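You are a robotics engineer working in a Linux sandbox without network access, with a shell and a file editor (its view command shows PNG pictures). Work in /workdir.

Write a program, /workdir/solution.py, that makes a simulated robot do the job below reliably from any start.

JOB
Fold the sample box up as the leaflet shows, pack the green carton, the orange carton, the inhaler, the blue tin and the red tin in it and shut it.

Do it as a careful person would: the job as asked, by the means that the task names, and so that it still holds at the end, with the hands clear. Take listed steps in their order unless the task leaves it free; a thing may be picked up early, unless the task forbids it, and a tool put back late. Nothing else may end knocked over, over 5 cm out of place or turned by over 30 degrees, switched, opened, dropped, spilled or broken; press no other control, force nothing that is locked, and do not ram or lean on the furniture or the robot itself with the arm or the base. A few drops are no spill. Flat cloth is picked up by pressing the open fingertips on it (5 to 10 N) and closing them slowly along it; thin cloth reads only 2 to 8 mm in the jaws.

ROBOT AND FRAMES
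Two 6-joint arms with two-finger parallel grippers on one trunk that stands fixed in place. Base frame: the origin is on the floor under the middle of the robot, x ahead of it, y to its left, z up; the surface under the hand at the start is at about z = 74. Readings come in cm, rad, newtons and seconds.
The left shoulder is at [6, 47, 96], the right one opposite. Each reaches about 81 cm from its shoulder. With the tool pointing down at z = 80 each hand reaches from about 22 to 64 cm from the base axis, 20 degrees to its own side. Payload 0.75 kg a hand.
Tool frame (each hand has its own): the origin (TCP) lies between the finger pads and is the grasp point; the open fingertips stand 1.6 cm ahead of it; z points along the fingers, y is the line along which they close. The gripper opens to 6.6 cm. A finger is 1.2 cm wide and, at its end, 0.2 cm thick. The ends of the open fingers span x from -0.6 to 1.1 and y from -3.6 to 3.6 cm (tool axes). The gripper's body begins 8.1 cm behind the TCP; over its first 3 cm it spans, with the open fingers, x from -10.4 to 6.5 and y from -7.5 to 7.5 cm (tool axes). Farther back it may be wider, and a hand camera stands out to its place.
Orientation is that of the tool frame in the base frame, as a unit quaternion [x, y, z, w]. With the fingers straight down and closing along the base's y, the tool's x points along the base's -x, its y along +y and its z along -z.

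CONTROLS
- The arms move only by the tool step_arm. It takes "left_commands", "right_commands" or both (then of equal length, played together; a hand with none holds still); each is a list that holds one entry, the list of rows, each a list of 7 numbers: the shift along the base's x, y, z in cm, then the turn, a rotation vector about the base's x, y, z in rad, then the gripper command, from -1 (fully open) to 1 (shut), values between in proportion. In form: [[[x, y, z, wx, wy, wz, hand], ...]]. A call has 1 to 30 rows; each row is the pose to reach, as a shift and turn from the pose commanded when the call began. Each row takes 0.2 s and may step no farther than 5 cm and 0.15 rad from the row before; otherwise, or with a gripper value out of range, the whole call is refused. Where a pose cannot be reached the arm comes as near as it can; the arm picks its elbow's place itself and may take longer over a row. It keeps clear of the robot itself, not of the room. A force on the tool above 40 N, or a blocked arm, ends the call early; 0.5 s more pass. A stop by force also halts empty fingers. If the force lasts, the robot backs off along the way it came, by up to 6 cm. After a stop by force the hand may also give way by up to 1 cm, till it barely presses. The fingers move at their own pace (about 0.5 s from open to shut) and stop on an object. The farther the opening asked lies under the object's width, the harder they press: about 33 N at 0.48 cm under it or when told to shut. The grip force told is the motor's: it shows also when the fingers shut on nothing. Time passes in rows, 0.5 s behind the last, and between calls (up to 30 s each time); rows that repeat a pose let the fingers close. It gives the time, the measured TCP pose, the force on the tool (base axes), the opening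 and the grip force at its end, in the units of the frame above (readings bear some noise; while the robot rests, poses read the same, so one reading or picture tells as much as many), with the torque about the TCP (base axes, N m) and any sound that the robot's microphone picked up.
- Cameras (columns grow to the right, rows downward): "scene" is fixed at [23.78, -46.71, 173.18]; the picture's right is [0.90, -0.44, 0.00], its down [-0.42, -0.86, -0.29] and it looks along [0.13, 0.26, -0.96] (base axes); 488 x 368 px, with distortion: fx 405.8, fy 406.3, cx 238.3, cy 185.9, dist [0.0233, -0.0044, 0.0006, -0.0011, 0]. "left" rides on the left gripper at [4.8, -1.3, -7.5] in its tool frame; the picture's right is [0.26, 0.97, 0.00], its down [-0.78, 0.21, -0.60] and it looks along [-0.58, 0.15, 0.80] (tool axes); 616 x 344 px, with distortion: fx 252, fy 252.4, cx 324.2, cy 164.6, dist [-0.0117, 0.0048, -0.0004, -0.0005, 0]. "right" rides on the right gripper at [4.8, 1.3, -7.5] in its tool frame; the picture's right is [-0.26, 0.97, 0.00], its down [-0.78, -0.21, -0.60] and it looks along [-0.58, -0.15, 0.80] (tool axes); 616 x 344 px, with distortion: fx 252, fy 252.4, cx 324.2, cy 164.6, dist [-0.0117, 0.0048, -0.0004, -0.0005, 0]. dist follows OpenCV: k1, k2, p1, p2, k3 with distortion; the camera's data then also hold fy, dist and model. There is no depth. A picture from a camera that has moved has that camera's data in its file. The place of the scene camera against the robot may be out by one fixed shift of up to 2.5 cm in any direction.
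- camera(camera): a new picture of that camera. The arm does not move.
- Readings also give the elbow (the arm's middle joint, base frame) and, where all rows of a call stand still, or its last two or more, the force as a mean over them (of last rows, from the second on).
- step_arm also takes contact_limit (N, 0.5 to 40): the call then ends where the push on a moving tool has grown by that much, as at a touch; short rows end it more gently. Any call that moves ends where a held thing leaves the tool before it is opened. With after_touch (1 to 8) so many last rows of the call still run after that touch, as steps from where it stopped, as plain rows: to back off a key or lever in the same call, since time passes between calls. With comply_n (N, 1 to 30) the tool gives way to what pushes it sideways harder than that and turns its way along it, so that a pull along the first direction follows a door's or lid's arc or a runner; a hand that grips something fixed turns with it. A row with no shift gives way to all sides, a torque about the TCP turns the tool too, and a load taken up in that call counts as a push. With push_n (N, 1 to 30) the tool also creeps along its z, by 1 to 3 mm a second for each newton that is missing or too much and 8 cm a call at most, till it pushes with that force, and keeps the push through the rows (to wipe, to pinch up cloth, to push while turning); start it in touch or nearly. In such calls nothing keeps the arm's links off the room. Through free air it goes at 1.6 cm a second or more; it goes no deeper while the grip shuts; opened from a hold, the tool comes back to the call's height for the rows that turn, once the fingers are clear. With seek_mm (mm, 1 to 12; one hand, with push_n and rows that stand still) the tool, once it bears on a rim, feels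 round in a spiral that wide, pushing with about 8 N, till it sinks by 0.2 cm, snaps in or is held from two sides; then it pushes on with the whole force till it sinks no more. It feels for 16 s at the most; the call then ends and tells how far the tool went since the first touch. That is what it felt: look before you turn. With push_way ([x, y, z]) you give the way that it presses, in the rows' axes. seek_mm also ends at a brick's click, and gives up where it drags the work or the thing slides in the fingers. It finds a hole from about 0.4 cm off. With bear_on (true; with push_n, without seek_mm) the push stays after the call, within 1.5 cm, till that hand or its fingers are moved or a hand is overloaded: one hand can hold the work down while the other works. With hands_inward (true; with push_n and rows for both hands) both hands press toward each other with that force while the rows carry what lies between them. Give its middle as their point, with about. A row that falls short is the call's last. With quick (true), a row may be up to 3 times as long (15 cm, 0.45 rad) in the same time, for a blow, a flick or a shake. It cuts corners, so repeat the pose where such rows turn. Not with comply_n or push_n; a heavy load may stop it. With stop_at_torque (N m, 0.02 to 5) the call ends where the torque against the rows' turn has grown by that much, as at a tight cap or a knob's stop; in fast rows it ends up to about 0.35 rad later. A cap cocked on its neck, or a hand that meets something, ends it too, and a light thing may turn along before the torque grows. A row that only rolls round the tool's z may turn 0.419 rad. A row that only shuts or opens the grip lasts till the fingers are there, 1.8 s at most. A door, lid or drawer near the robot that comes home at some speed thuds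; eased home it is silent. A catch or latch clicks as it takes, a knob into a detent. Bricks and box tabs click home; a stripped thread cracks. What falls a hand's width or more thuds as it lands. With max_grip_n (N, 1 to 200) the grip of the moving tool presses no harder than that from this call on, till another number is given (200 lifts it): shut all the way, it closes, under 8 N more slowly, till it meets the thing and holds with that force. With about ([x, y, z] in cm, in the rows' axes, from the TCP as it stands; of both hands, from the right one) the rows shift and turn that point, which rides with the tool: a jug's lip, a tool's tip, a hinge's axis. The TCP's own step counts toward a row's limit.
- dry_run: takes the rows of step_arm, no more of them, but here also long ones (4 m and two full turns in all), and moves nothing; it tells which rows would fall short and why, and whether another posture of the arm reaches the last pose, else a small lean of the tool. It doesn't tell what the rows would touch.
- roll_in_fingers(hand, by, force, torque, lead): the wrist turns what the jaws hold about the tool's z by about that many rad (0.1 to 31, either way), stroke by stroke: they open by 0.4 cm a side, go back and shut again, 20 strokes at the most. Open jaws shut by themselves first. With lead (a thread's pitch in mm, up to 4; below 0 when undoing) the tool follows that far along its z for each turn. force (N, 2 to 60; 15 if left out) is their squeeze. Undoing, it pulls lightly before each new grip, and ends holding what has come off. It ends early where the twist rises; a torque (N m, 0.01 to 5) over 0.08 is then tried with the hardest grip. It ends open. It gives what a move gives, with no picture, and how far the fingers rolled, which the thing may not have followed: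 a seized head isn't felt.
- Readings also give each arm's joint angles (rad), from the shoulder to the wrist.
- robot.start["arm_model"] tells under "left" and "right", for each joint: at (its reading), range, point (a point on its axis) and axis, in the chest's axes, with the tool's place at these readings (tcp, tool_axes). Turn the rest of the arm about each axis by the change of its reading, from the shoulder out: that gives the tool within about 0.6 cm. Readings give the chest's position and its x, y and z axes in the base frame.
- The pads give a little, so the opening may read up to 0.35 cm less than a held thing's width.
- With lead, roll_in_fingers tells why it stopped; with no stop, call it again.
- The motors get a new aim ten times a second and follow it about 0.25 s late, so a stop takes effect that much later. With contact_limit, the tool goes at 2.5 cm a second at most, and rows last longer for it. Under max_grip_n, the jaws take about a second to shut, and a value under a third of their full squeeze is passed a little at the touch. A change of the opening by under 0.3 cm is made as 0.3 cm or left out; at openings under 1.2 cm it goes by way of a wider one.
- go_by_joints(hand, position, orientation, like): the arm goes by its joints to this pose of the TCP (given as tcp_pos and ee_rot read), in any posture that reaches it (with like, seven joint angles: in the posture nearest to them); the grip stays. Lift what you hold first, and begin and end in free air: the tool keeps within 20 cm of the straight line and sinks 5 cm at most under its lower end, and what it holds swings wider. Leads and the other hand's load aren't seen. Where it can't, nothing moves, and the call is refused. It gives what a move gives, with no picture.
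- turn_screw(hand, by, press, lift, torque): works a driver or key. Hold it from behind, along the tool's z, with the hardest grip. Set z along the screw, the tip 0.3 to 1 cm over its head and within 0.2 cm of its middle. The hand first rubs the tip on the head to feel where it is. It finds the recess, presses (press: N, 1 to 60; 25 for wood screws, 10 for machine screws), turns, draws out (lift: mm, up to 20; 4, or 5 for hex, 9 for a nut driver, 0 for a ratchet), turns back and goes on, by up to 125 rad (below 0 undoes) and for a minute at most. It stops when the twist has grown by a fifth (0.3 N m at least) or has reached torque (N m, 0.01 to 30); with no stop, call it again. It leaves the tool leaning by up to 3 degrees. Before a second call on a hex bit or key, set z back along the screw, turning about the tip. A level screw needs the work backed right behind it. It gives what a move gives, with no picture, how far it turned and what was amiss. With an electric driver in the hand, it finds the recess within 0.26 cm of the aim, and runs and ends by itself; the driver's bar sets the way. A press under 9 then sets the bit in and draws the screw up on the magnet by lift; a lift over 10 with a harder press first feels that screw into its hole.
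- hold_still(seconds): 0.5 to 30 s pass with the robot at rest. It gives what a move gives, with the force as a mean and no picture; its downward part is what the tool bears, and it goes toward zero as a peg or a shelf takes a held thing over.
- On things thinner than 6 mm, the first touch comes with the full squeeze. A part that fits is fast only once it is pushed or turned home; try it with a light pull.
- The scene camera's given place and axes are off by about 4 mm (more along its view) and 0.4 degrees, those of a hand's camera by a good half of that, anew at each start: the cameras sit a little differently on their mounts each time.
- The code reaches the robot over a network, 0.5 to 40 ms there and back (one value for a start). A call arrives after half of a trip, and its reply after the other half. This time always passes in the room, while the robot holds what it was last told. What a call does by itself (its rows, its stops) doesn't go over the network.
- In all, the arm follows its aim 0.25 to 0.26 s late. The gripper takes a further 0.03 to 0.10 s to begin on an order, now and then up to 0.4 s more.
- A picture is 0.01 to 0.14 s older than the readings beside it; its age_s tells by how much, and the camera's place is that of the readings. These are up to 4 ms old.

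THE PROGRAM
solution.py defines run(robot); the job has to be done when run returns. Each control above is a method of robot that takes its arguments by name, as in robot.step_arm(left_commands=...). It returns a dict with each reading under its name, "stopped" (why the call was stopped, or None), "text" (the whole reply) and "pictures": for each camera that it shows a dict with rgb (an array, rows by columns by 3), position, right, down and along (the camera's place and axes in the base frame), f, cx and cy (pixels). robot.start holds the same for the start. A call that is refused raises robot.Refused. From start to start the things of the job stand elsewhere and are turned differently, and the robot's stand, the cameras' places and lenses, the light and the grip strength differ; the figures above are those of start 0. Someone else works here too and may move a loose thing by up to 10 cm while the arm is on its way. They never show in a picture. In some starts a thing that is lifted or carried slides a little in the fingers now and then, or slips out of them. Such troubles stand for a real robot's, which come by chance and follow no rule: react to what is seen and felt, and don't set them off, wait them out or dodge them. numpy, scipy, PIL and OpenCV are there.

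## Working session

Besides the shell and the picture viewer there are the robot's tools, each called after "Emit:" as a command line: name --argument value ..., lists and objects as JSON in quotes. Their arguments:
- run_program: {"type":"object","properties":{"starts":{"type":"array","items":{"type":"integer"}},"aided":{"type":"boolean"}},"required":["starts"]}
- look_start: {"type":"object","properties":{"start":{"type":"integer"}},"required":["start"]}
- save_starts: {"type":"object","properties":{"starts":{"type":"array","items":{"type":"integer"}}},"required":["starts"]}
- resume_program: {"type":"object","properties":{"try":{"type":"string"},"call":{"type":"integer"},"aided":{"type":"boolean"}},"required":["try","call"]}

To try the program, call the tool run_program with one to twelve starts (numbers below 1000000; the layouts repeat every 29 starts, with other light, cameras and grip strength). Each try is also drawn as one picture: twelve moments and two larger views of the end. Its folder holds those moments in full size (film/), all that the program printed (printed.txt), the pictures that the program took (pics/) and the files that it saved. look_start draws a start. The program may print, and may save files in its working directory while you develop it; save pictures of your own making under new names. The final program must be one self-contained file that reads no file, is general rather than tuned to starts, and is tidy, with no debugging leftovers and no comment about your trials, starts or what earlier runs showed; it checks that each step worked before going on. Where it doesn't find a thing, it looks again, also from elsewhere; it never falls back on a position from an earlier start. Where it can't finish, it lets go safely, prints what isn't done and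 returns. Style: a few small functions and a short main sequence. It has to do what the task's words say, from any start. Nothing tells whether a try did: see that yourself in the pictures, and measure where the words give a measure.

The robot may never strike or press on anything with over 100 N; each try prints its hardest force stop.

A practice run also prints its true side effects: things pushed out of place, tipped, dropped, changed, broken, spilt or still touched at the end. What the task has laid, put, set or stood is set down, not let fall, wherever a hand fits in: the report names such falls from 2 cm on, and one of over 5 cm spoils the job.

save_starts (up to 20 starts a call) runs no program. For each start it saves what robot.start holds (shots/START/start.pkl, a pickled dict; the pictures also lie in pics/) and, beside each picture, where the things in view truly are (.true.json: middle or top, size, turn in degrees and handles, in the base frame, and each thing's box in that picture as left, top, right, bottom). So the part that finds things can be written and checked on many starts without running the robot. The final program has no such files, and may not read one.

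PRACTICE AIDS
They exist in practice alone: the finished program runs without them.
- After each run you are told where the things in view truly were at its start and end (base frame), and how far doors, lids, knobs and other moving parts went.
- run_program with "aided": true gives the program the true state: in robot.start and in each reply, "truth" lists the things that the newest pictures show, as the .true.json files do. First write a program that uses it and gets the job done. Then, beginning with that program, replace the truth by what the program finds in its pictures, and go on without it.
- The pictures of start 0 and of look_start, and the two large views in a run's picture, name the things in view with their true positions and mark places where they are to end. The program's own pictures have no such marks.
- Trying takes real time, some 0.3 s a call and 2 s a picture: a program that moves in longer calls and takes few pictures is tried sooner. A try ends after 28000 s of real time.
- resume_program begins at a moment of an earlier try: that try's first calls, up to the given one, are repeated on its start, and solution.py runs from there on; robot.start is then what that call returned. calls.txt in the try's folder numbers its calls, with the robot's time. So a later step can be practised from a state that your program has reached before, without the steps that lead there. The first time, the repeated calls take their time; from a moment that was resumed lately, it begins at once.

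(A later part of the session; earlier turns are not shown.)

```bash
cd /workdir && cat src/p7.py src/p8.py src/p9.py
```

```text
# ---------------------------------------------------------------- rolling the front wall over the ears

ACROSS = lying(0, 0, 90, 0)     # x along v


def leaning(degrees):
    """Fingers that point down, and by so much toward the back of the box."""
    return -np.r_[0, polar(degrees)[::-1]]


def pinning(side):
    return tool(leaning(-35), side * X, np.array([0, -3, 0.45]))


def rolling(lean, side, tilt, width, x, z):
    """Jaws that close along v. As they come upright they lean sideways, which lengthens the arm's reach."""
    return ACROSS @ jaws(side, tilt, width, x, z, lean * np.clip(1.45 + tilt / 25, 0, 1))


PIN = Stance('right', lambda side: [pinning(side)], SIDES)
ROLL = Stance('left', lambda lean, side: [rolling(lean, side, *args) for args in (
    (-45, OPEN, 5.6, 6.4), (-36, 5.5, 2.9, 6.5), (-20, 5, 2.4, 4.9), (2, 1, 6.3, 0.7))], (0, 10, 20), SIDES)


def bear_on(arm, T, width):
    """Hold the floor of the box down till this hand is moved again."""
    arm.travel(T @ shift(0, 0, -8), width)
    arm.settle()
    arm.land(T)
    arm.press(T, force=15, rest=4, bear_on=True)


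def roll_over(arm, B, lean, side, start):
    """Push the front wall upright with one finger and lead the inner wall down behind the ears with the other."""
    def pushing(angle, tilt, width=OPEN, gap=0):
        outer = (7.16, CARD / 2) + polar(angle, 3.6) + polar(angle - 90, CARD / 2) + polar(tilt, gap)
        return B @ rolling(lean, side, tilt, width, *outer - polar(tilt, width)), width

    def leading(angle, tilt, gap=0):
        inner = (6.48, 5.05) + polar(angle, 3.9) + polar(angle - 90, CARD / 2)
        width = (7.3 - inner[0]) / np.cos(tilt * DEG) - gap
        return B @ rolling(lean, side, tilt, width, *inner), width
    first = pushing(start, -42, gap=0.75)[0]
    arm.travel(first @ shift(0, 0, -5), over=12)
    arm.settle()
    for way in ([first], [pushing(max(a, start), -43) for a in (0, 58, 70)], [pushing(a, -45) for a in (80, 90)],
                [pushing(90, -47, w) for w in (6, 5.6)]):
        arm.follow(*way, tries=3)
    for step in ((160, -36), (175, -27), (190, -20), (197, -17), (205, -14), (212, -11, 0.1), (220, -9, 0.2)):
        arm.insist(leading(*step), tries=3, rest=2)


def squeeze_home(arm, B, lean, side):
    """Squeeze the two walls together low down, rocking the fingers till the tabs click into their slots."""
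    def hand(tilt, width, z):
        return B @ rolling(lean, side, tilt, width, 7.3 - width * np.cos(tilt * DEG), z + lean / 100)
    arm.insist((hand(-4, 3.9, 1.4), 3.9))
    for _ in range(3):
        for width, z in ((3.6, 0.65), (2.6, 0.6)):
            arm.insist((hand(0, width, z), width), tries=3)
        arm.insist((hand(0, 1.9, 0.6), 0), tries=1, rest=8, max_grip_n=200)
        for _ in range(5):
            for tilt, z in ((-11, 0.8), (1, 0.6)):
                arm.insist(hand(tilt, arm.opening() - 0.15, z), tries=1, rest=3)
            if arm.clicks >= 2 and arm.opening() < 1:
                return
    if arm.opening() > 0.9:
        arm.insist((hand(0, OPEN, 1), OPEN), (B @ rolling(lean, side, -20, OPEN, 1.5, 4.5), OPEN))
        raise Failed('the tabs do not take')


def lock_front(job):
    """Leaflet step 5."""
    def act():
        job.make_room(ROLL, PIN)
        arm, way = job.left, job.choose(ROLL)
        job.park(job.right)
        arm.travel(shift(0, 6, 9) @ job.box() @ ROLL.poses[ROLL.choices.index(way), 0], over=14)
        job.look()
        bear_on(job.right, job.box() @ pinning(*job.choose(PIN)), 3)
        guesses.update(front=50, top=68, inner=20)
        if job.angle('front') < 72:
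            roll_over(arm, job.box(), *way, job.angle('front'))
        else:
            arm.travel(job.box() @ rolling(*way, 0, 6, 3, 6.5), 6)
            arm.settle()
            arm.move(job.box() @ rolling(*way, 0, 6, 3, 1.8), speed=6)
        guesses.update(front=80, top=82, inner=85)
        squeeze_home(arm, job.box(), *way)
        job.release()
        for name, angle in LOCKED.items():
            job.belief.expect(name, angle, 0.5)
        job.locked = True
        job.park(arm)
        job.look({'front': 90})
        job.locked = job.angle('front') > 80
    guesses = {}
    for panel in SIDE_WALLS:
        straighten(job, panel.name)
    job.attempts(5, 'the front wall is not locked', lambda: job.locked, act, lambda: guesses)


def crease_lid(job):
    """The folds of leaflet step 7, which are made while the table still backs the lid."""
    for k, panel in enumerate(LID_PARTS):
        panel.fold(job, [p.stance for p in LID_PARTS[k + 1:]])


# ---------------------------------------------------------------- raising the back wall and the lid

def on_lid(back, lid, flap=0, panel='lid'):
    angles = {'back': back, 'lid': lid, 'flap': flap}
    return panel_frames([angles.get(name, 0) * DEG for name in NAMES])[NAMES.index(panel)]


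def spreading(end, side, width, z=CARD):
    return lying(6 * end, -9.9, 90 - 9 * end, 0) @ jaws(side, 25, width, 0, z), width


def on_wing(side, back, lid=0):
    return on_lid(back, lid) @ tool(leaning(-45), side * X, np.array([8.6, -19.5, 2]))


def holding_down(side):
    return tool(leaning(23), side * Y, np.array([-4, -1, 0.4]))


SPREAD = {end: Stance('right', lambda side: [spreading(end, side, w)[0] for w in (0.2, OPEN)], SIDES) for end in SIDES}
HOLD = Stance('left', lambda side: [holding_down(side)], [1])
RAISE = Stance('right', lambda side: [on_wing(side, back, 4) for back in (0, 45, 90)], SIDES)


def spread_ear(job, end):
    """Stand behind a back ear and open the fingers, so that it sets square and lets the back wall come up."""
    name = ('far' if end > 0 else 'near') + ' back ear'

    def act():
        job.make_room(SPREAD[end], later=[*SPREAD.values(), HOLD, RAISE])
        arm, B, (side,) = job.right, job.box(), job.choose(SPREAD[end])
        arm.travel(B @ spreading(end, side, 0.2, 6.5)[0], 0.2)
        arm.settle()
        arm.land(B @ spreading(end, side, 0.2)[0])
        arm.press((B @ spreading(end, side, OPEN)[0], OPEN), force=10, finger=side * 2, speed=4, rest=10)
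        arm.press((B @ spreading(end, side, 3)[0], 3), force=4, finger=side * 2, speed=6)
        arm.move(shift(0, 0, 7) @ arm.goal, free=True)
        job.overlook(arm, (6 * end, -7, 0))
        job.belief.expect(name, 86, 3)
        job.look()
    job.attempts(3, f'the {name} is in the way', lambda: job.angle(name) > 79, act)


def raise_lid(job):
    """Leaflet step 6: with the floor held down, the lid is led up by a wing till the back wall stands."""
    def act():
        job.make_room(RAISE, HOLD, later=(LOWER, TUCK, *SLOTS.values()))
        job.make_room(RAISE, HOLD, LOWER, TUCK, *SLOTS.values(), least=-0.1)
        arm, B, (side,) = job.right, job.box(), job.choose(RAISE)
        first = B @ on_wing(side, job.angle('back'), job.angle('lid'))
        arm.travel(first @ shift(0, 0, -5), 3)
        bear_on(job.left, B @ holding_down(1), 0.2)
        arm.settle()
        arm.move(first, 0, max_grip_n=200)
        arm.move(*[B @ on_wing(side, back, 4) for back in range(10, 81, 10) if back > job.angle('back')], speed=8, holding=True)
        arm.follow(B @ on_wing(side, 90, 4), holding=True, rest=7)
        arm.move(*[B @ on_wing(side, back, 95 - back) for back in (80, 70, 60, 50, 40, 28)], speed=8, rest=12)
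        arm.move(B @ on_wing(side, 34, 50), B @ on_wing(side, 40, 33), speed=8)
        arm.move(3, arm.goal @ shift(0, 0, -6))
        job.park(arm)
        job.clear()
        job.look({'back': 38, 'lid': 30})
    for end in SIDES:
        spread_ear(job, end)
    job.attempts(3, 'the back wall does not stand', lambda: job.angle('back') > 30, act, lambda: {'back': 20, 'lid': 5})


# ---------------------------------------------------------------- shutting

def lid_spot(back, lid, gap=0):
    return at(on_lid(back, lid), (0, -16.24, -0.25 - gap))


def pushing_lid(side, back, lid, gap=0):
    return tool(leaning(-55 + max(0, back + lid - 70) / 3), side * X, lid_spot(back, lid, gap))


def astride(side, lid, behind=-7.5, width=None):
    """One fingertip on the lid and the other behind the back wall, or, with a width given, still above it."""
    d = lid_spot(90, lid)[1:] - (behind, 4.1)
    lean, width = (25, width) if width else (np.arctan2(d[1], d[0]) / DEG, norm(d))
    return tool(leaning(-lean), side * Y, lid_spot(90, lid), side * width / 2), width


def fronting(side, v, z):
    return tool(leaning(45), side * X, np.array([0, v, z]))


def on_flap(side, lid, flap, gap=0):
    return fronting(side, *at(on_lid(90, lid, flap, 'flap'), (0, -27.56, -0.25 - gap))[1:])


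LOWER = Stance('right', lambda side, turned: [pushing_lid(side, 42, 20), pushing_lid(side, 90, 55), astride(turned, 55, width=0.2)[0],
                                              astride(turned, 62)[0], astride(turned, 92)[0]], SIDES, SIDES)
TUCK = Stance('left', lambda side: [fronting(side, 10.5, 4), fronting(side, 7.5, 4), on_flap(side, 66, 108)], SIDES)


def lower_lid(job, side, turned):
    """Push the lid over till its wings are in, and end astride its crease."""
    arm, B, back, lid = job.right, job.box(), job.angle('back'), job.angle('lid')
    first = B @ pushing_lid(side, back, lid, 1)
    arm.travel(shift(*-5 * B[:3, 1]) @ first, 0.2, over=23)
    arm.move(first, free=True)
    arm.settle()
    for angles in ((back, lid), (65, lid + 3), (90, min(lid + 10, 50)), (90, 55)):
        arm.follow(B @ pushing_lid(side, *angles))
    arm.move(*[(B @ astride(turned, 55, width=w)[0], w) for w in (0.2, 6.4)], speed=8)
    for behind in (-8.2, -7.5):
        T, width = astride(turned, 62, behind)
        arm.follow((B @ T, width))


def tuck_flap(job, side, turned):
    """Bend the flap back with the left hand while the right lowers the lid, and push the lid home."""
    left, right, B = job.left, job.right, job.box()

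    def lower(lid):
        T, width = astride(turned, lid)
        right.follow((B @ T, width), speed=5)
    left.move(B @ fronting(side, 10.5, 5), B @ fronting(side, 10.5, 10.5), B @ on_flap(side, 62, job.angle('flap'), 1.2), free=True)
    left.settle()
    left.follow(B @ on_flap(side, 62, 85), speed=5)
    for lid, flap in ((66, 108), (71, 108), (76, 104)):
        left.follow(B @ on_flap(side, lid, flap), speed=5)
        lower(lid)
    left.move(left.goal @ shift(0, 0, -2), speed=5)
    for lid in (84, 93):
        lower(lid)
    right.move(OPEN, shift(*Z - 0.3 * B[:3, 1]) @ right.goal)
    right.move(shift(*8 * Z - 4 * B[:3, 1]) @ right.goal, free=True)


def shut_lid(job):
    """Leaflet step 8."""
    def act():
        job.make_room(LOWER, TUCK, least=-1)
        (side,), (push, turned), B = job.choose(TUCK), job.choose(LOWER), job.box()
        job.left.travel(B @ fronting(side, 9.5, 4), over=10)
        job.left.settle()
        job.left.move(B @ fronting(side, 7.5, 4), speed=5)
        lower_lid(job, push, turned)
        tuck_flap(job, side, turned)
        job.park(job.left)
        job.overlook(job.right, (0, 0, 0), 22)
        job.belief.expect('flap', 88, 3)
        job.look({'back': 88, 'lid': 92})
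    job.attempts(3, 'the lid does not stay shut', lambda: job.angle('back') + job.angle('lid') > 174, act,
                 lambda: {'back': 45, 'lid': 45})


# ---------------------------------------------------------------- packing

LEANS = np.arange(-40, 41, 10)
FINGERS = np.array([(0.2 + x * (0.65 + 0.42 * back), y * (0.2 + 0.47 * back), 1.6 - back)
                    for back in np.arange(0, 9.1, 0.5) for x in SIDES for y in SIDES])


def gripping(sample, spin, lean, tilt=0):
    """The tool pose, in a sample's frame, with the open fingers astride it and touching what it lies on."""
    R = rot(X * tilt * DEG) @ rot(Y * lean * DEG)
    tip = (-lean / 50, 0, 0.75 * np.sin(abs(lean) * DEG) + OPEN / 2 * np.sin(abs(tilt) * DEG))
    return lying(*sample.grip, spin, 0) @ pose(R, tip) @ tool(-Z, Y, 0)


def in_slot(sample, yaw):
    return lying(*sample.slot, yaw, CARD + 0.55)


def outside(P):
    """How far points (box frame) lie outside the walls."""
    return np.maximum(np.abs(P[..., 0]) - 9.15, np.abs(P[..., 1]) - 6.7)


def box_gap(T, width):
    """The room that the hand has, at poses in the box frame, from the walls and the raised lid."""
    P = at(T, np.r_[FINGERS + np.sign(FINGERS) * Y * width / 2, HULL[2:]])
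    ring = outside(P)
    walls = np.maximum(ring * np.sign(ring[..., :4].mean(-1, keepdims=True)) - 0.2, P[..., 2] - 5.2)
    lid = np.max([P[..., 1] + 6.7 + 0.35 * P[..., 2], np.abs(P[..., 0]) - 10, P[..., 2] - 20], 0)
    return np.minimum(walls, lid).min(-1)


def slot_stance(sample):
    """The ways of setting a sample down in its place that keep the hand off the walls."""
    yaws = range(0, 360, 30) if sample.round else (90, -90)
    stance = Stance('left', lambda spin, lean, yaw: [in_slot(sample, yaw) @ gripping(sample, spin, lean)],
                    [0] if sample.round else (0, 180), LEANS[1:-1], yaws, slack=0.9)
    stance.keep(box_gap(stance.poses[:, 0], sample.width + 0.3) > -0.45)
    return stance


SLOTS = {sample.name: slot_stance(sample) for sample in SAMPLES}


def plan_packing(job, sample, T):
    """The grip on a sample that lies at T, and the pose (box frame) in which the hand sets it down."""
    def worth(spare):
        return np.minimum(spare, 1.5) + 3 * np.minimum(spare, 0)
    room, B, slot = job.room, job.box(), SLOTS[sample.name]
    ways = ([0], LEANS, range(0, 360, 20), [0]) if sample.round else ((0, 180), LEANS, (-27, -20, -10, 0, 10, 20, 27), range(-18, 19, 9))
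    spin, lean, skew, tilt = lattice(*ways)
    picks = np.array([T @ gripping(sample, *args) for args in zip(spin + skew, lean, tilt)])
    raised = shift(0, 0, 1.5) @ picks
    pick = np.minimum(room.for_hand(-1, raised[:, None]), box_gap(inv(B) @ raised, sample.width + 1.5)) + 0.7
    if T[2, 3] < room.board[2, 3] - 0.3:
        pick = np.minimum(pick, (np.abs(at(inv(room.board) @ picks, HULL[:2])[..., :2]) - (8, 14)).max(-1).min(-1) - 0.7)
    pick = job.varied(worth(pick)) - 0.015 * np.abs(lean) - 0.007 * tilt ** 2 - 0.04 * np.abs(skew) * (not sample.round)
    pick -= 0.25 * np.maximum(norm(wrist(-1, picks), axis=1) - 56.5, 0)
    place = worth(slot.room(room, B)) + np.minimum(box_gap(slot.poses[:, 0], sample.width + 0.3), 0.5)
    end_spin, end_lean, _ = np.transpose(slot.choices)
    roll = np.abs(ik(-1, picks)[:, None, 5] - ik(-1, B @ slot.poses[:, 0])[:, 5])
    score = pick[:, None] + place - 0.003 * (lean[:, None] - end_lean) ** 2 - 99 * (spin[:, None] != end_spin) - 0.1 * roll
    i, j = np.unravel_index(score.argmax(), score.shape)
    job.debug = (lean[i], skew[i], tilt[i], end_lean[j], round(pick[i], 1), round(place[j], 1), round(roll[i, j], 1))
    return inv(T) @ picks[i], slot.poses[j, 0]


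def searches(job, T):
    """The latest views, and then the left hand's and the scene's from above T and from other places over the table."""
    yield from sorted(job.views, key=lambda view: view.name != 'left')
    for p in (T[:2, 3], *at(job.room.board, (Y * 8, Y * -8))[:, :2], job.box()[:2, 3], (50, 0), (32, 25)):
        job.overlook(job.left, at(inv(job.box()), (*p, TABLE)), 22, (3, 0, 7))
        job.views = [job.view('left'), job.view('scene')]
        yield from job.views


def locate(job, sample):
    """Find a sample, first near where it was last seen."""
    last, trust = job.seen.get(sample.name, job.room.board), 1.25 if packed(job, sample) else 1
    for k, view in enumerate(searches(job, last)):
        T, quality = sample.find(view, last if k < 5 else lying(45, 5, 0), 15 if k < 5 else 35, job.room, trust)
        if quality > 0.24:
            job.seen[sample.name] = T
            return T
    raise Failed(f'the {sample.name} is not to be seen')


def approach(job, sample):
    """Bring the open hand over a sample till its camera finds it where it was expected."""
    arm, T = job.left, locate(job, sample)
    for _ in range(5):
        need(not packed(job, sample))
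        grip, place = plan_packing(job, sample, T)
        arm.travel(T @ grip @ shift(0, 0, -6), OPEN)
        job.views, last = [job.view('left'), job.view('scene')], T
        T = locate(job, sample)
        T = T @ lying(0, 0, (heading(last) - heading(T)) * sample.round, 0)
        if np.abs(at(T, sample.points) - at(last, sample.points)).max() < 1.5:
            return T @ grip, place
    raise Failed(f'the {sample.name} cannot be made out')


def haul(job, T, held):
    """The way to T with these points held in the hand: low over the other samples, and just high enough over the box's walls."""
    way = job.left.route(T, 4.4)[:-1]
    way = way[:1] * 3 + [between(A, B, f) for A, B in zip(way, way[1:]) for f in fractions(4)]
    rise = [np.interp(outside(at(inv(job.box()) @ P, held)).min(), (2, 8), (7, 4.8)) - at(P, np.r_[held, HULL])[:, 2].min() for P in way]
    return [shift(0, 0, max(0, TABLE + up)) @ P for P, up in zip(way, rise)]


def packed(job, sample):
    """Whether it was seen in the box, clear of where the lid's wings and flap come down."""
    P = at(inv(job.box()) @ job.seen.get(sample.name, job.room.board), sample.points)
    return np.abs(P[:, 0]).max() < 8.5 and -7.5 < P[:, 1].min() and P[:, 1].max() < 5.7


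def take(arm, sample, T):
    """Feel for what the sample lies on, and grip: level jaws just above that, tilted jaws with their lower tip on it."""
    arm.move((T @ shift(0, 0, -2.8), min(OPEN, sample.width + 3)), free=True)
    arm.settle()
    tilt = T[2, 1]
    if abs(tilt) < 0.05:
        arm.land(T)
        arm.move(shift(0, 0, arm.pose()[2, 3] - T[2, 3] + 0.4) @ T, free=True)
        arm.move(sample.width - 1.2, max_grip_n=20, rest=3)
    else:
        arm.land(T, -3 * np.sign(tilt), 7)
        arm.press((shift(0, 0, -1.7 * abs(tilt)) @ arm.goal, sample.width - 1.2), force=5, speed=4, max_grip_n=20, rest=3)
    need(abs(arm.opening() - sample.width) < 0.7)
    arm.width = 0


def pack(job, sample):
    def act():
        arm, (pick, place) = job.left, approach(job, sample)
        take(arm, sample, pick)
        T, S = job.box() @ place, job.seen[sample.name]
        arm.move(*haul(job, T, at(inv(arm.pose()) @ S, sample.points)), free=True, holding=True)
        need(abs(arm.opening() - sample.width) < 0.7)
        arm.settle()
        arm.move(T, speed=6, holding=True)
        job.seen[sample.name] = T @ inv(pick) @ S
        arm.move(sample.width + 0.6, max_grip_n=200, rest=2)
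        arm.move(T @ shift(0, 0, -3), shift(0, 0, 5) @ T @ shift(0, 0, -3), free=True)
        job.overlook(arm, (0, 0, 0), 17)
        job.look()
        locate(job, sample)
    job.attempts(5, f'the {sample.name} is not in the box', lambda: packed(job, sample), act)


def pack_all(job):
    job.make_room(*SLOTS.values(), later=(LOWER, TUCK), least=-1)
    job.park(job.right)
    job.room.load = 0
    for _ in range(2):
        for sample in SAMPLES:
            pack(job, sample)
        for sample in SAMPLES:
            with suppress(Failed):
                locate(job, sample)
    need(all(packed(job, sample) for sample in SAMPLES), 'not all of the samples lie in the box')


# ---------------------------------------------------------------- the job

STEPS = (('find the things', survey), ('fold the walls', fold_walls), ('lock the front wall', lock_front),
         ('crease the lid', crease_lid), ('raise the lid', raise_lid), ('pack the samples', pack_all),
         ('shut the lid', shut_lid))


def run(robot):
    job = Job(robot)
    for k, (_, step) in enumerate(STEPS):
        try:
            step(job)
        except (Failed, robot.Refused) as error:
            job.release()
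            print(f'Stopped, as {error}. Not done: ' + ', '.join(name for name, _ in STEPS[k:]))
            return
```

```bash
cd /workdir && cat src/p3.py; cat dev/harness.py; cat dev/build.py
```

```text
# ---------------------------------------------------------------- pictures

CELL = 0.25     # of the maps that pictures are laid out on


def pixels(pic, q):
    depth = np.maximum(q[..., 2], 1e-3)
    x, y = q[..., 0] / depth, q[..., 1] / depth
    k1, k2, p1, p2 = pic.get('dist', np.zeros(4))[:4]
    r = np.minimum(x * x + y * y, 4)
    d = 1 + k1 * r + k2 * r * r
    return np.stack([pic['f'] * (x * d + 2 * p1 * x * y + p2 * (r + 2 * x * x)) + pic['cx'],
                     pic.get('fy', pic['f']) * (y * d + p1 * (r + 2 * y * y) + 2 * p2 * x * y) + pic['cy']], -1)


def inside(pic, px, margin):
    return ((px > margin) & (px < np.array(pic['rgb'].shape[1::-1]) - 1 - margin)).all(-1)


def grown(mask, size):
    return cv2.dilate(mask.astype(np.uint8), np.ones((size, size))) > 0


class View:
    """A picture, balanced so that the table is grey, and where it shows card (1), table (-1) or neither."""

    def __init__(self, name, pic, belief):
        self.name, self.pic, self.belief = name, pic, belief
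        u, _, v = np.linalg.svd(np.array([pic['right'], pic['down'], pic['along']]).T)
        self.given = pose(u @ v, pic['position'])
        rgb = cv2.GaussianBlur(pic['rgb'].astype(np.float32), (0, 0), 0.8) + 6
        if name not in belief.tint:
            belief.tint[name] = self.table_colour(rgb)
        rgb /= belief.tint[name]
        rgb /= np.percentile(rgb.max(2), 85)
        brown, light = np.log(rgb[..., 0] / rgb[..., 2]), rgb.max(2)
        dark = ((light < 0.5) & (brown < 0.15) | (light < 0.2)).astype(np.uint8)
        self.dark = grown(cv2.morphologyEx(dark, cv2.MORPH_OPEN, np.ones((5, 5))), 7)
        self.card = np.clip(brown / 0.08 - 1.9, np.clip(4 - light / 0.15, -1, 0), 1) * ~grown(dark, 3)
        self.layers = np.dstack([brown, np.log(rgb.mean(2)), self.dark])
        self.brown, self.light, self.green = self.layers[..., 0], light, np.log(rgb[..., 1] / rgb[..., 2]) - brown / 2

    def table_colour(self, rgb):
        """The scene camera sees the table itself; for a hand's camera the colour is told from the blank's."""
        middle, half = ((32, -15, TABLE), 15) if self.name == 'scene' else (self.belief.box()[:3, 3], 8)
        patch = np.vstack([self.map(rgb, middle + Y * y, half) for y in ((-30, 0, 30) if self.name == 'scene' else [0])]).reshape(-1, 3)
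        patch = patch[patch.mean(1) > 0.6 * np.percentile(rgb.mean(2), 90)]
        need(len(patch), 'the table is not to be seen')
        if self.name != 'scene':
            return np.median(patch, 0) / (1.15, 1, 0.835)
        brown = np.log(patch[:, 0] / patch[:, 2])
        return np.median(patch[brown < np.percentile(brown, 15) + 0.12], 0)

    def camera(self, x=None):
        """Where the camera truly was."""
        x, C = self.belief.x if x is None else x, self.given
        if self.name in SIGN:
            sign = SIGN[self.name]
            q = ik(sign, C @ inv(MOUNT[self.name]))
            C = fk(sign, q + x[Belief.JOINTS[self.name]]) @ inv(fk(sign, q)) @ C
        return C @ twist(x[Belief.CAMERA[self.name]])

    def sample(self, layer, points):
        px = np.clip(pixels(self.pic, at(inv(self.camera()), points)), -9, 999).astype(np.float32)
        return cv2.remap(layer.astype(np.float32), px, None, cv2.INTER_LINEAR)

    def map(self, layer, middle, half):
        """A layer of the picture, laid out on the level square about a point."""
        s = np.arange(-half, half + 0.01, CELL)
        return self.sample(layer, np.stack(np.meshgrid(s, s, 0), -1)[:, :, 0] + middle)


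def silhouette(bodies, eye, middle, half):
    """What convex bodies cover of such a map, seen from the eye."""
    mask = np.zeros([int(2 * half / CELL) + 1] * 2, np.uint8)
    for P in bodies:
        P = eye + (P - eye) * (eye[2] - middle[2]) / np.maximum(eye[2] - P[:, 2:], 2)
        cv2.fillConvexPoly(mask, cv2.convexHull((((P - middle)[:, :2] + half) / CELL * 8).astype(np.int32)), 1, shift=3)
    return mask.astype(np.float32)


def seek(views, layers, paint, T, half, span, turns):
    """Slide and turn a template from T till it covers the most evidence. Gives the pose and that area."""
    middle, best = T[:3, 3], (T, -np.inf)
    maps = [(view.map(layer, middle, half + span), view.camera()[:3, 3]) for view, layer in zip(views, layers)]
    for yaw in turns:
        turned, score = T @ lying(0, 0, yaw, 0), 0
        for evidence, eye in maps:
            template = paint(lambda *bodies: silhouette([at(turned, P) for P in bodies], eye, middle, half))
            score = score + cv2.matchTemplate(evidence, template, cv2.TM_CCORR)
        _, top, _, cell = cv2.minMaxLoc(score * CELL ** 2)
        if top > best[1]:
            best = shift(*np.array(cell) * CELL - span, 0) @ turned, top
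    return best


def match(layers, px, n, kind, width, reach):
    """Search along each normal. Gives the offset, whether an edge was found, and whether the place is in view."""
    s = np.arange(-reach - 4, reach + 4.01, 0.5)
    profile = 0
    for o in (-1.5, 0, 1.5):
        m = (px[:, None] + (n[:, None] * s[:, None] + n[:, None, ::-1] * (-o, o)) * width[:, None, None]).astype(np.float32)
        profile = profile + cv2.remap(layers, m, None, cv2.INTER_LINEAR, borderValue=(0, 0, 9)) / 3

    def tap(channel, *offsets):
        return np.array([profile[:, 8 + k:len(s) - 8 + k, channel] for k in offsets])
    flanks = tap(1, -7, 7)
    e = np.choose(kind[:, None], [(tap(0, -3, -2) - tap(0, 2, 3)).mean(0) / 0.1, np.abs(tap(1, -2) - tap(1, 2))[0] / 0.06,
                                  ((flanks.min(0) + flanks.mean(0)) / 2 - tap(1, 0)[0]) / 0.035])
    hidden, s = tap(2, -3, 0, 3).sum(0) > 0.01, s[8:-8]
    peak = (e >= np.roll(e, 1, 1)) & (e > np.roll(e, -1, 1)) & (e > 1) & ~hidden
    score = peak * np.minimum(e, 3) * np.exp(-0.85 * (s / reach) ** 2)
    j, r = score[:, 1:-1].argmax(1) + 1, np.arange(len(px))
    a, b, c = e[r, j - 1], e[r, j], e[r, j + 1]
    seen = ~hidden[:, len(s) // 2]
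    return (s[j] + 0.25 * np.clip((a - c) / np.minimum(a - 2 * b + c, -1e-6), -1, 1)) * width, (score[r, j] > 0) & seen, seen


# ---------------------------------------------------------------- what is known: calibration, box pose, crease angles

class Belief:
    """A Kalman filter over joint offsets, camera mounts, the box's pose and its crease angles."""
    JOINTS = {'right': slice(0, 6), 'left': slice(12, 18)}
    CAMERA = {'right': slice(6, 12), 'left': slice(18, 24), 'scene': slice(24, 30)}
    BOX, ANGLES = slice(30, 33), slice(33, 33 + len(NAMES))

    def __init__(self):
        self.forget()

    def forget(self):
        arm = np.r_[np.array([1, 0.6, 0.6, 2, 1.5, 2.5]) * DEG, [0.3 * DEG] * 3, [0.3] * 3]
        sd = np.r_[arm, arm, [0.5 * DEG] * 3, [1.5] * 3, np.full(3 + len(NAMES), 1e-4)]
        self.x, self.P, self.tint = np.zeros(len(sd)), np.diag(sd ** 2), {}

    def reset(self, index, value, sd):
        self.P[index, :] = self.P[:, index] = 0
        self.x[index], self.P[index, index] = value, sd ** 2

    def place(self, B, sd):
        for k, (value, s) in enumerate(((B[0, 3], sd), (B[1, 3], sd), (heading(B) * DEG, sd / 20))):
            self.reset(self.BOX.start + k, value, s)

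    def expect(self, name, degrees, sd):
        self.reset(self.ANGLES.start + NAMES.index(name), degrees * DEG, sd * DEG)

    def angle(self, name):
        return self.x[self.ANGLES][NAMES.index(name)] / DEG

    def box(self, x=None):
        b = (self.x if x is None else x)[self.BOX]
        return lying(b[0], b[1], b[2] / DEG)

    def frames(self, angles={}):
        return panel_frames([angles.get(name, self.angle(name)) * DEG for name in NAMES])

    def bodies(self, angles={}):
        return [at(T, slab) for T, slab in zip(self.frames(angles), EDGES.slabs)]

    def fit(self, views, reaches, start=None):
        """Fit the card's edges to pictures. Gives, for each edge point in view, its panel and whether it was met."""
        size = len(self.x)
        play = np.concatenate([np.repeat([0.08 * DEG, 0.04] if v.name in SIGN else [0.01 * DEG, 0.01], 3) for v in views])
        W = np.diag(np.r_[np.zeros(size), play ** -2.])
        W[:size, :size] = inv(self.P)
        x0 = np.r_[self.x, 0 * play]
        x, A = x0.copy(), np.zeros((len(views), 6, len(x0)))
        if start is not None:
            x[self.BOX] = *start[:2, 3], heading(start) * DEG

        def eye(i, x):
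            return inv(self.box(x)) @ views[i].camera(x) @ twist(x[size + 6 * i:][:6])
        for i, view in enumerate(views):
            back = inv(eye(i, x))
            for k in np.r_[self.JOINTS.get(view.name, []), self.CAMERA[view.name], self.BOX, size + 6 * i + np.arange(6)]:
                D = back @ eye(i, x + 1e-5 * (np.arange(len(x)) == k))
                A[i, :, int(k)] = np.array([D[2, 1], D[0, 2], D[1, 0], *D[:3, 3]]) / 1e-5
        for reach in reaches:
            rows = []
            for i, view in enumerate(views):
                px, n, kind, width, by_camera, by_angle, panel = EDGES.visible(view.pic, eye(i, x), x[self.ANGLES])
                J = by_camera @ A[i]
                J[:, self.ANGLES] = by_angle
                if len(px):
                    rows.append((J, kind, width, panel, *match(view.layers, px, n, kind, width, reach)))
            need(rows, 'the box is out of sight')
            J, kind, width, panel, offset, found, seen = map(np.concatenate, zip(*rows))
            dx = np.zeros(len(x))
            for k in range(5):
                sd = max(0.7, reach / (2 + k)) * np.sqrt(width)
                w = (found & ((kind == OUTLINE) | (reach <= 10))) / (1 + ((offset - J @ dx) / sd) ** 2) ** 2 / (4 * sd ** 2)
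                H = J.T @ (J * w[:, None]) + W
                dx = np.linalg.solve(H, J.T @ (w * offset) - W @ (x - x0))
            x += dx
        P = inv(H)[:size, :size]
        self.x, self.P = x[:size], (P + P.T) / 2
        return panel[seen], (found & (np.abs(offset - J @ dx) < 1.5 * np.sqrt(width)))[seen]

    def refit(self, views, guesses, fixed, turns):
        """Search for the box and for the guessed angles, then fit. Gives the share of the edges met and the panels missed."""
        for name in NAMES[1:]:
            if name in guesses or abs(self.angle(name)) > 1:
                self.expect(name, guesses.get(name, self.angle(name)), 0.5 if name in fixed else 3)
        for span, turns in ((12, turns), (1, range(-2, 3))):
            self.place(find_blank(views, self, self.box(), span, turns)[0], 0.4)
            for name, guess in guesses.items():
                self.expect(name, find_angle(views, self, name, guess), 6)
        panel, met = self.fit(views, (7, 5, 4, 3, 3))
        seen, hit = (np.bincount(panel, w, len(NAMES)) for w in (None, met))
        return met.mean(), [name for name, n, k in zip(NAMES, seen, hit) if k < 0.35 * n - 2 and name not in ('base', *fixed)]

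    def update(self, views, guesses, fixed, least):
        """Fit new pictures, searching anew for what is missed. Nothing is kept unless the `least` share of the edges is met."""
        results, turns = [(least, self.x, self.P)], range(-24, 25, 4)
        for _ in range(3):
            self.x, self.P = results[0][1].copy(), results[0][2].copy()
            share, missed = self.refit(views, guesses, fixed, turns)
            results.append((share - 0.01 * len(results), self.x, self.P))
            if share < 0.5 and len(turns) < 20:
                turns = range(-90, 91, 4)
            elif set(missed) <= set(guesses):
                break
            guesses = {**{name: self.angle(name) for name in missed}, **guesses}
        self.share, self.x, self.P = max(results, key=lambda result: result[0])
        return self.share > least


# ---------------------------------------------------------------- finding things

DRAWINGS = np.array([(22.2, -15, 2, 4.5), (22.2, -5, 1.7, 4.5), (22.2, 5.2, 1.8, 4.4), (21.4, 15.3, 2.1, 4.6),
                     (13.6, -15.1, 3.6, 3.8), (13.1, -5.4, 3.4, 2.6), (13.3, 4.9, 2.7, 2.6), (13.8, 15.1, 2.3, 4.5),
                     (4.9, 10.1, 3.7, 4), (4.5, -10, 4, 3.2)])       # on the leaflet: up, left, half height, half width


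def block(x, y, z):
    return np.array(list(product(x, y, z)), float)


def disc(radius, z):
    return np.array([(*polar(angle, radius), height) for angle in range(0, 360, 20) for height in z])


BOARD = block((-8, 8), (-14, 14), (-0.9, 0))


def find_blank(views, belief, B, span, turns):
    """The pose of the box near B, by its silhouette, and the area of card that this covers."""
    bodies = belief.bodies()
    return seek(views, [v.card for v in views], lambda draw: draw(*bodies), B, 36, span, turns)


def find_angle(views, belief, name, guess):
    """The angle of a crease, by the box's silhouette."""
    B, angles = belief.box(), np.arange(-30, 109, 3.)
    middle = at(B, (0, -6, 0))
    maps = [(view.map(view.card, middle, 36), view.camera()[:3, 3]) for view in views]
    score = -0.002 * (angles - guess) ** 2
    for k, angle in enumerate(angles):
        bodies = [at(B, P) for P in belief.bodies({name: angle})]
        score[k] += sum(np.vdot(card, silhouette(bodies, eye, middle, 36)) for card, eye in maps) * CELL ** 2
        score[k] -= 20 * sum(max(0, TABLE - 0.3 - P[:, 2].min()) for P in bodies)
    return angles[score.argmax()]


def find_leaflet(views):
    """The frame on the table under the middle of the leaflet's lower edge, x toward its back; None if unseen."""
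    layers = [np.where(view.dark, 0, 1 + np.clip(view.brown, -0.1, 0.2)) for view in views]

    def rate(frames, flat):
        points, score = at(frames, np.c_[flat[:, 0] * 0.5, flat[:, 1], 0.8 + flat[:, 0] * 0.866]), 0
        for view, layer in zip(views, layers):
            value = view.sample(layer, points).reshape(len(frames), len(DRAWINGS), 2, -1)
            contrast = (value[:, :, 0] - value[:, :, 1]).mean(2) - value.std(3).mean(2)
            score = score + (np.maximum(contrast, 0) * (value.min((2, 3)) > 0.8)).sum(1)
        return score

    def best(frames, directions):
        ring = np.array([polar(a, r) for r in (0.6, 1.35) for a in directions])
        flat = (DRAWINGS[:, None, :2] + DRAWINGS[:, None, 2:] * ring).reshape(-1, 2)
        score = batched(lambda some: rate(some, flat), frames)
        return frames[score.argmax()], score.max()
    T, _ = best(lying(*lattice(np.arange(41, 72, 1.2), np.arange(-50, 5, 1.6), np.arange(-33, 34, 3))), (45, 135, 225, 315))
    for step in (0.4, 0.15):
        s = np.arange(-4, 5) * step
        T, score = best(T @ lying(*lattice(s, s, 2.5 * s), 0), range(0, 360, 30))
    return T, score


def find_board(views):
    """The pose of the top of the blue-grey board that the samples lie on."""
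    def paint(draw):
        return 2 * draw(BOARD) - grown(draw(BOARD), 13)
    layers = [np.clip(-v.brown / 0.05 - 2.4, -1, 1) * np.clip(v.light / 0.1 - 3, 0, 1) * (v.brown < 0.45) * (v.green > -0.08)
              * ((v.light < 0.8) | (v.brown > -0.06)) for v in views]
    T = lying(47, 15, 0, TABLE + 0.9)
    for span, turns in ((22, range(0, 180, 6)), (2, range(-5, 6))):
        T, area = seek(views, layers, paint, T, 19, span, turns)
    return T, area


def find_edge(views):
    """How far ahead the table begins."""
    light = np.max([view.map(view.light, (30, -15, TABLE), 20) for view in views if view.name == 'scene'], 0)
    return 10 + CELL * np.argmax(np.percentile(light, 60, axis=0) > 0.6)


class Sample:
    """A thing to pack: the palest shade of its hue, its parts and white label, where and how wide it is gripped, and its place."""

    def __init__(self, name, hue, parts, label, grip, width, slot):
        self.name, self.hue, self.parts, self.label = name, np.array(hue), parts, label
        self.grip, self.width, self.slot, self.round = grip, width, slot, not label
        self.points = np.vstack(parts + label)

    def layers(self, view, T):
        """Where a picture shows this thing's colour (lettering filled in) or another, where white, and its colour alone."""
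        along, across = np.tensordot([self.hue, self.hue[::-1] * (-1, 1)], [view.brown + 0.1, view.green], 1) / norm(self.hue)
        colour = np.minimum(along * np.sqrt(view.light) - norm(self.hue), np.minimum(0.06 + 0.2 * along, 0.2) - np.abs(across))
        colour = np.clip(colour / 0.06, 0, 1) * (view.light > 0.2)
        letter = 2 * int(0.5 * view.pic['f'] / norm(view.given[:3, 3] - T[:3, 3]) + 0.5) + 1
        colour = cv2.morphologyEx(colour, cv2.MORPH_CLOSE, cv2.getStructuringElement(cv2.MORPH_ELLIPSE, (letter, letter)))
        white = np.clip(view.light / 0.1 - 8, -1, 1) * (np.hypot(view.brown + 0.12, view.green) < 0.25)
        return np.dstack([colour - 0.3 * (1 - colour), white - colour, colour])

    def paint(self, draw):
        body, label = draw(*self.parts), draw(*self.label)
        return np.dstack([np.maximum(body - label, 0), 0.3 * label, body - grown(body, 9)])

    def find(self, view, T, span, room, trust):
        """Its pose within `span` of T, and how well it shows there (about 1 at best). T itself counts `trust` times as much."""
        def search(T, span, turns):
            T = lying(*T[:2, 3], heading(T), room.floor(T[:3, 3]))
            return seek([view], layers, self.paint, T, 8, span, [0] if self.round else turns)
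        layers, fine = [self.layers(view, T)], range(-12, 13, 2)
        stayed, moved = search(T, 1.5, fine), search(search(T, span, range(0, 360, 15))[0], 1.5, fine)
        T, area = stayed if trust * stayed[1] > moved[1] else moved
        whole = inside(view.pic, pixels(view.pic, at(inv(view.camera()) @ T, self.points)), 3).all()
        return T, area / np.prod(np.ptp(self.points, axis=0)[:2]) * (whole and room.before_leaflet(T[:3, 3]) > 0)


SAMPLES = (
    Sample('green carton', (-0.025, 0.055), [block((-3.1, 3.1), (-1.8, 1.8), (0, 1.8))], [block((-3.1, 3.1), (-1.7, 0.2), [1.8])],
           (0, 0), 3.6, (4.7, 1.7)),
    Sample('orange carton', (0.5, 0.025), [block((-2.8, 2.8), (-1.6, 1.6), (0, 1.8))], [block((-2.8, 2.8), (-1.5, 0.1), [1.8])],
           (0, 0), 3.2, (0.2, 1.7)),
    Sample('inhaler', (-0.1, -0.135), [block((-3.55, 2), (-2, 0.4), (0, 1.9)), block((-3.55, -1.7), (0, 2), (0.2, 1.7))],
           [block((-1.3, 1.7), (-1.4, -0.2), [1.9]), block((2.1, 3.55), (-1.5, -0.1), [1.3])], (0, -0.8), 2.4, (-4.6, 1.4)),
    Sample('blue tin', (-0.21, -0.035), [disc(1.9, (0, 1.8))], [], (0, 0), 3.8, (2.3, -4.1)),
    Sample('red tin', (0.18, -0.09), [disc(1.7, (0, 1.8))], [], (0, 0), 3.4, (-2.1, -4.8)))




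# ================================================================ DEV HARNESS
import pickle, time, sys, os, traceback, copy, resource
np.set_printoptions(precision=2, suppress=True, linewidth=170)
TRUE = {'front': 'front wall', 'top': 'wall top', 'inner': 'inner wall', 'back': 'back wall', 'lid': 'lid', 'flap': 'lid flap'}
for _a, _b in (('far', 'left'), ('near', 'right')):
    TRUE.update({_a + ' side': _b + ' side', _a + ' front ear': _b + ' front ear', _a + ' back ear': _b + ' back ear', _a + ' wing': _b + ' lid wing'})
SHORT = {n: ''.join(w[0] for w in n.split()).upper() if ' ' in n else n for n in TRUE}
LOG = None


def log(*a):
    print(*a, file=LOG, flush=True)


def xyw(T):
    return '(%.1f %.1f %.1f)' % (T[0, 3], T[1, 3], heading(T))


class Proxy:
    def __init__(s, robot):
        s._r, s.start, s.Refused, s.t, s.truth, s.pics = robot, robot.start, robot.Refused, robot.start.get('t', 0), {}, []
        s.calls, s.fresh = open('calls.pkl', 'wb'), {}
        s.note(robot.start)

    def note(s, r):
        s.t = r.get('t', s.t)
        for t in r.get('truth') or []:
            s.truth[t['name'].replace('sample box ', '')] = t
            s.fresh[t['name'].replace('sample box ', '')] = s.t

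    def __getattr__(s, name):
        f = getattr(s._r, name)

        def call(**kw):
            r = f(**kw)
            s.note(r)
            if name == 'camera':
                p = dict(r['pictures'][kw['camera']])
                p['png'] = cv2.imencode('.png', p.pop('rgb'))[1]
                s.pics.append((kw['camera'], p))
            else:
                pickle.dump((s.t, name, kw, {k: v for k, v in r.items() if k not in ('pictures', 'truth', 'arm_model')}, brief(s), sys._getframe(2).f_code.co_name), s.calls)
                s.calls.flush()
                ex = [l[:150] for l in r['text'].split('\n') if 'reach' in l or l.startswith('heard')]
                if r.get('stopped') or ex:
                    log('   ! %.1f' % s.t, re.sub(r'stopped in |; the commanded.*|\(the readings.*| on the tool passed its limit', '', r.get('stopped') or '')[:110], *[e.replace('hand out of reach, approached as far as the arm can', 'reach') for e in ex], '<', ' '.join(sys._getframe(k).f_code.co_name for k in (2, 3, 4)))
            return r
        return call


def tbox(robot):
    b = robot.truth.get('sample box')
    if b:
        yaw = (b['yaw'] - 180) * DEG
        ax = [robot.truth[n] for n in ('front wall', 'back wall', 'left side', 'right side') if robot.fresh.get(n) == robot.fresh['sample box']]
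        if ax:
            yaw += (np.arctan2(ax[0]['axis'][1], ax[0]['axis'][0]) - yaw + np.pi / 4) % (np.pi / 2) - np.pi / 4
        return lying(*b['centre'][:2], yaw / DEG)


def brief(robot):
    B = tbox(robot)
    if B is None:
        return ''
    return xyw(B) + ' tilt %s ' % robot.truth['sample box']['tilt'] + ' '.join('%s=%.0f' % (SHORT[n], robot.truth[m]['now']) for n, m in TRUE.items() if m in robot.truth and abs(robot.truth[m]['now']) > 0.5)


def compare(job):
    robot, B = job.robot, tbox(job.robot)
    s = xyw(job.box())
    if B is None:
        return s + ' ' + ' '.join('%s=%.0f' % (SHORT[n], job.angle(n)) for n in TRUE if abs(job.angle(n)) > 1)
    s += ' off ' + xyw(inv(B) @ job.box())
    for n, m in TRUE.items():
        if m in robot.truth and (abs(robot.truth[m]['now']) > 1 or abs(job.angle(n)) > 1):
            d = job.angle(n) - robot.truth[m]['now']
            s += ' %s=%.0f' % (SHORT[n], robot.truth[m]['now']) + ('(%+.0f)' % d + '*' * int(abs(d) > 8) if abs(d) > 2.5 else '')
    return s


def state(job):
    d = {k: v for k, v in job.__dict__.items() if k not in ('robot', 'belief', 'room', 'right', 'left', 'angle', 'box', 'views')}
    arms = {a.side: {k: ({q: w for q, w in v.items() if q not in ('pictures', 'truth', 'text', 'arm_model')} if k == 'reading' else v)
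                     for k, v in a.__dict__.items() if k not in ('robot', 'belief', 'other')} for a in (job.right, job.left)}
    return copy.deepcopy(dict(job=d, arms=arms, belief=job.belief.__dict__, room=job.room.__dict__, t=job.robot.t, step=CURRENT[0], truth=job.robot.truth, fresh=job.robot.fresh))


def restore(job, d):
    job.__dict__.update(d['job']); job.belief.__dict__.update(d['belief']); job.room.__dict__.update(d['room'])
    job.right.__dict__.update(d['arms']['right']); job.left.__dict__.update(d['arms']['left'])


def record(job, kind, before, args):
    with open('looks.pkl', 'ab') as f:
        pickle.dump(dict(kind=kind, before=before, after=state(job), args=args, pics=job.robot.pics), f)
    job.robot.pics = []


CURRENT = [0]
_look = Job.look


def _logged_look(job, *a, **k):
    before, t0 = state(job), time.process_time()
    if CURRENT[0]:
        job.robot.pics = []
    out = _look(job, *a, **k)
    log('look %.1f' % job.robot.t, compare(job), '| %.2f' % getattr(job.belief, 'share', 0) + ' again' * (len(job.robot.pics) > 3 and CURRENT[0] > 0))
    if CONFIG.get('rescue') and CURRENT[0]:
        robot, B = job.robot, tbox(job.robot)
        E = inv(B) @ job.box()
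        if norm(E[:2, 3]) > 1.6 or abs(heading(E)) > 4:
            log('  RESCUE box'); job.belief.place(B, 0.3)
        for n, m in TRUE.items():
            if m in robot.truth and robot.fresh[m] > robot.t - 12 and abs(job.angle(n) - robot.truth[m]['now']) > 9:
                log('  RESCUE', n); job.belief.expect(n, robot.truth[m]['now'], 2)
    if CURRENT[0]:
        record(job, 'look', before, (a, k))
    return out


_locate = locate


def locate(job, sample):
    before = state(job)
    T = _locate(job, sample)
    t = job.robot.truth.get(sample.name)
    if CURRENT[0]:
        log('  locate %.1f' % job.robot.t, sample.name, xyw(T), 'in box', xyw(inv(job.box()) @ T), *(['off', xyw(inv(lying(*t['centre'][:2], t['yaw'])) @ T), 'z', t['centre'][2], 'tilt', t['tilt']] if t else []))
        record(job, 'locate', before, sample.name)
    return T


_take = take


def take(arm, sample, T):
    log('> take', sample.name, JOB[0].debug)
    try:
        _take(arm, sample, T)
    finally:
        log('  opening', arm.opening(), 'dz %.2f' % (arm.pose()[2, 3] - T[2, 3]))


JOB = []


Job.look = _logged_look


def _trace(name, show):
    f = globals().get(name)

    def g(*a, **k):
        log('>', name, show(*a))
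        try:
            return f(*a, **k)
        except Failed as e:
            log('  FAILED in', name, e)
            raise
    if f:
        globals()[name] = g


_trace('stroke', lambda arm, C, side, panel, angle: 'side %d len %.1f from %.0f' % (side, panel.length, angle))
_trace('bend_over', lambda arm, C, side, panel, angle: 'side %d len %.1f from %.0f' % (side, panel.length, angle))
_trace('carry', lambda job, grip, via, goal: xyw(goal))
for _n in ('fold_ear', 'straighten', 'spread_ear'):
    _trace(_n, lambda job, name, *a: name)
for _n in ('roll_over', 'squeeze_home', 'lower_lid', 'tuck_flap', 'bear_on'):
    _trace(_n, lambda *a: '')


def run(robot):
    global LOG
    LOG = open('log.txt', 'w')
    robot = Proxy(robot)
    job, first = Job(robot), 0
    JOB.append(job)
    if CONFIG.get('resume'):
        best = None
        import glob
        for folder in [g for pat in str(CONFIG['resume']).split(',') for g in glob.glob('/workdir/runs/%s*/looks.pkl' % pat)]:
            with open(folder, 'rb') as f:
                try:
                    while True:
                        d = pickle.load(f)['after']
                        d['miss'] = abs(d['t'] - robot.t) + sum(norm(np.array(d['arms'][a]['reading'][a + '_joint angles']) - robot.start[a + '_joint angles']) for a in SIGN) * 20
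                        d['folder'] = folder
                        if best is None or d['miss'] <= best['miss']:
                            best = d
                except (EOFError, pickle.UnpicklingError):
                    pass
        restore(job, best)
        robot.truth = {**best['truth'], **robot.truth}; robot.fresh = {**best['fresh'], **robot.fresh}
        first = CONFIG.get('first', max(1, best['step']))
        log('resumed', best['folder'].split('/')[-2], round(best['miss'], 2), best['t'], robot.t, first)
        CURRENT[0] = first
        record(job, 'resume', state(job), None)
    try:
        if 'patch' in CONFIG:
            exec(CONFIG['patch'], globals(), dict(job=job))
        for k, (name, step) in enumerate(STEPS):
            if first <= k <= CONFIG.get('last', 99):
                CURRENT[0] = k
                log('==', name, '%.0f' % robot.t)
                before = state(job)
                step(job)
                if k == 0:
                    record(job, 'survey', before, None)
                    log('leaflet', xyw(job.room.leaflet), 'board', xyw(job.room.board), compare(job), 'edge', job.room.edge, 'calib', job.belief.x[:6] / DEG, job.belief.x[12:18] / DEG)
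        log('DONE %.0f' % robot.t)
    except (Failed, robot.Refused) as error:
        log('STOPPED', error, '%.0f' % robot.t, traceback.format_exc().split('\n')[-4].strip()[:100])
        job.release()
    except Exception:
        log('CRASH', traceback.format_exc())
    log('cpu %.0f mem %.0f' % (time.process_time(), resource.getrusage(0).ru_maxrss / 1024))
"""build.py final | build.py key=value ..."""
import glob,sys
src=''.join(open(f).read() for f in sorted(glob.glob('/workdir/src/p[0-9].py')))
if sys.argv[1:]!=['final']:
    cfg={}
    for a in sys.argv[1:]:
        k,v=a.split('=',1); cfg[k]=int(v) if v.isdigit() and k!='resume' else open(v[1:]).read() if v.startswith('@') else v
    src+=open('/workdir/dev/harness.py').read()+'\n\nCONFIG = %r\n'%cfg
compile(src,'solution.py','exec'); open('/workdir/solution.py','w').write(src); print(len(src.split('\n')),'lines')
```

```bash
cd /workdir && python dev/lg.py 089_start43 | cut -c1-260 | head -80
```

```text
##### 089_start43
== find the things 0
== fold the walls 55 s+ FS=21 @26,-25,-9 t84; carry (30.0 -33.0 -8.9)  @30,-32,-11 t96; s+ FS=38 t114; s+ FS=70 @26,-33,-9 t136; carry (31.0 -33.0 -10.0)  @31,-33,-9 t148; B FS=84 FFE=-12 FBE=-12 t168; carry (32.0 -33.0 -20.0)  @32,-33,-20 t178; s- !180.8[righ
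STOPPED the near side does not stand 237 File "solution.py", line 25, in need
```

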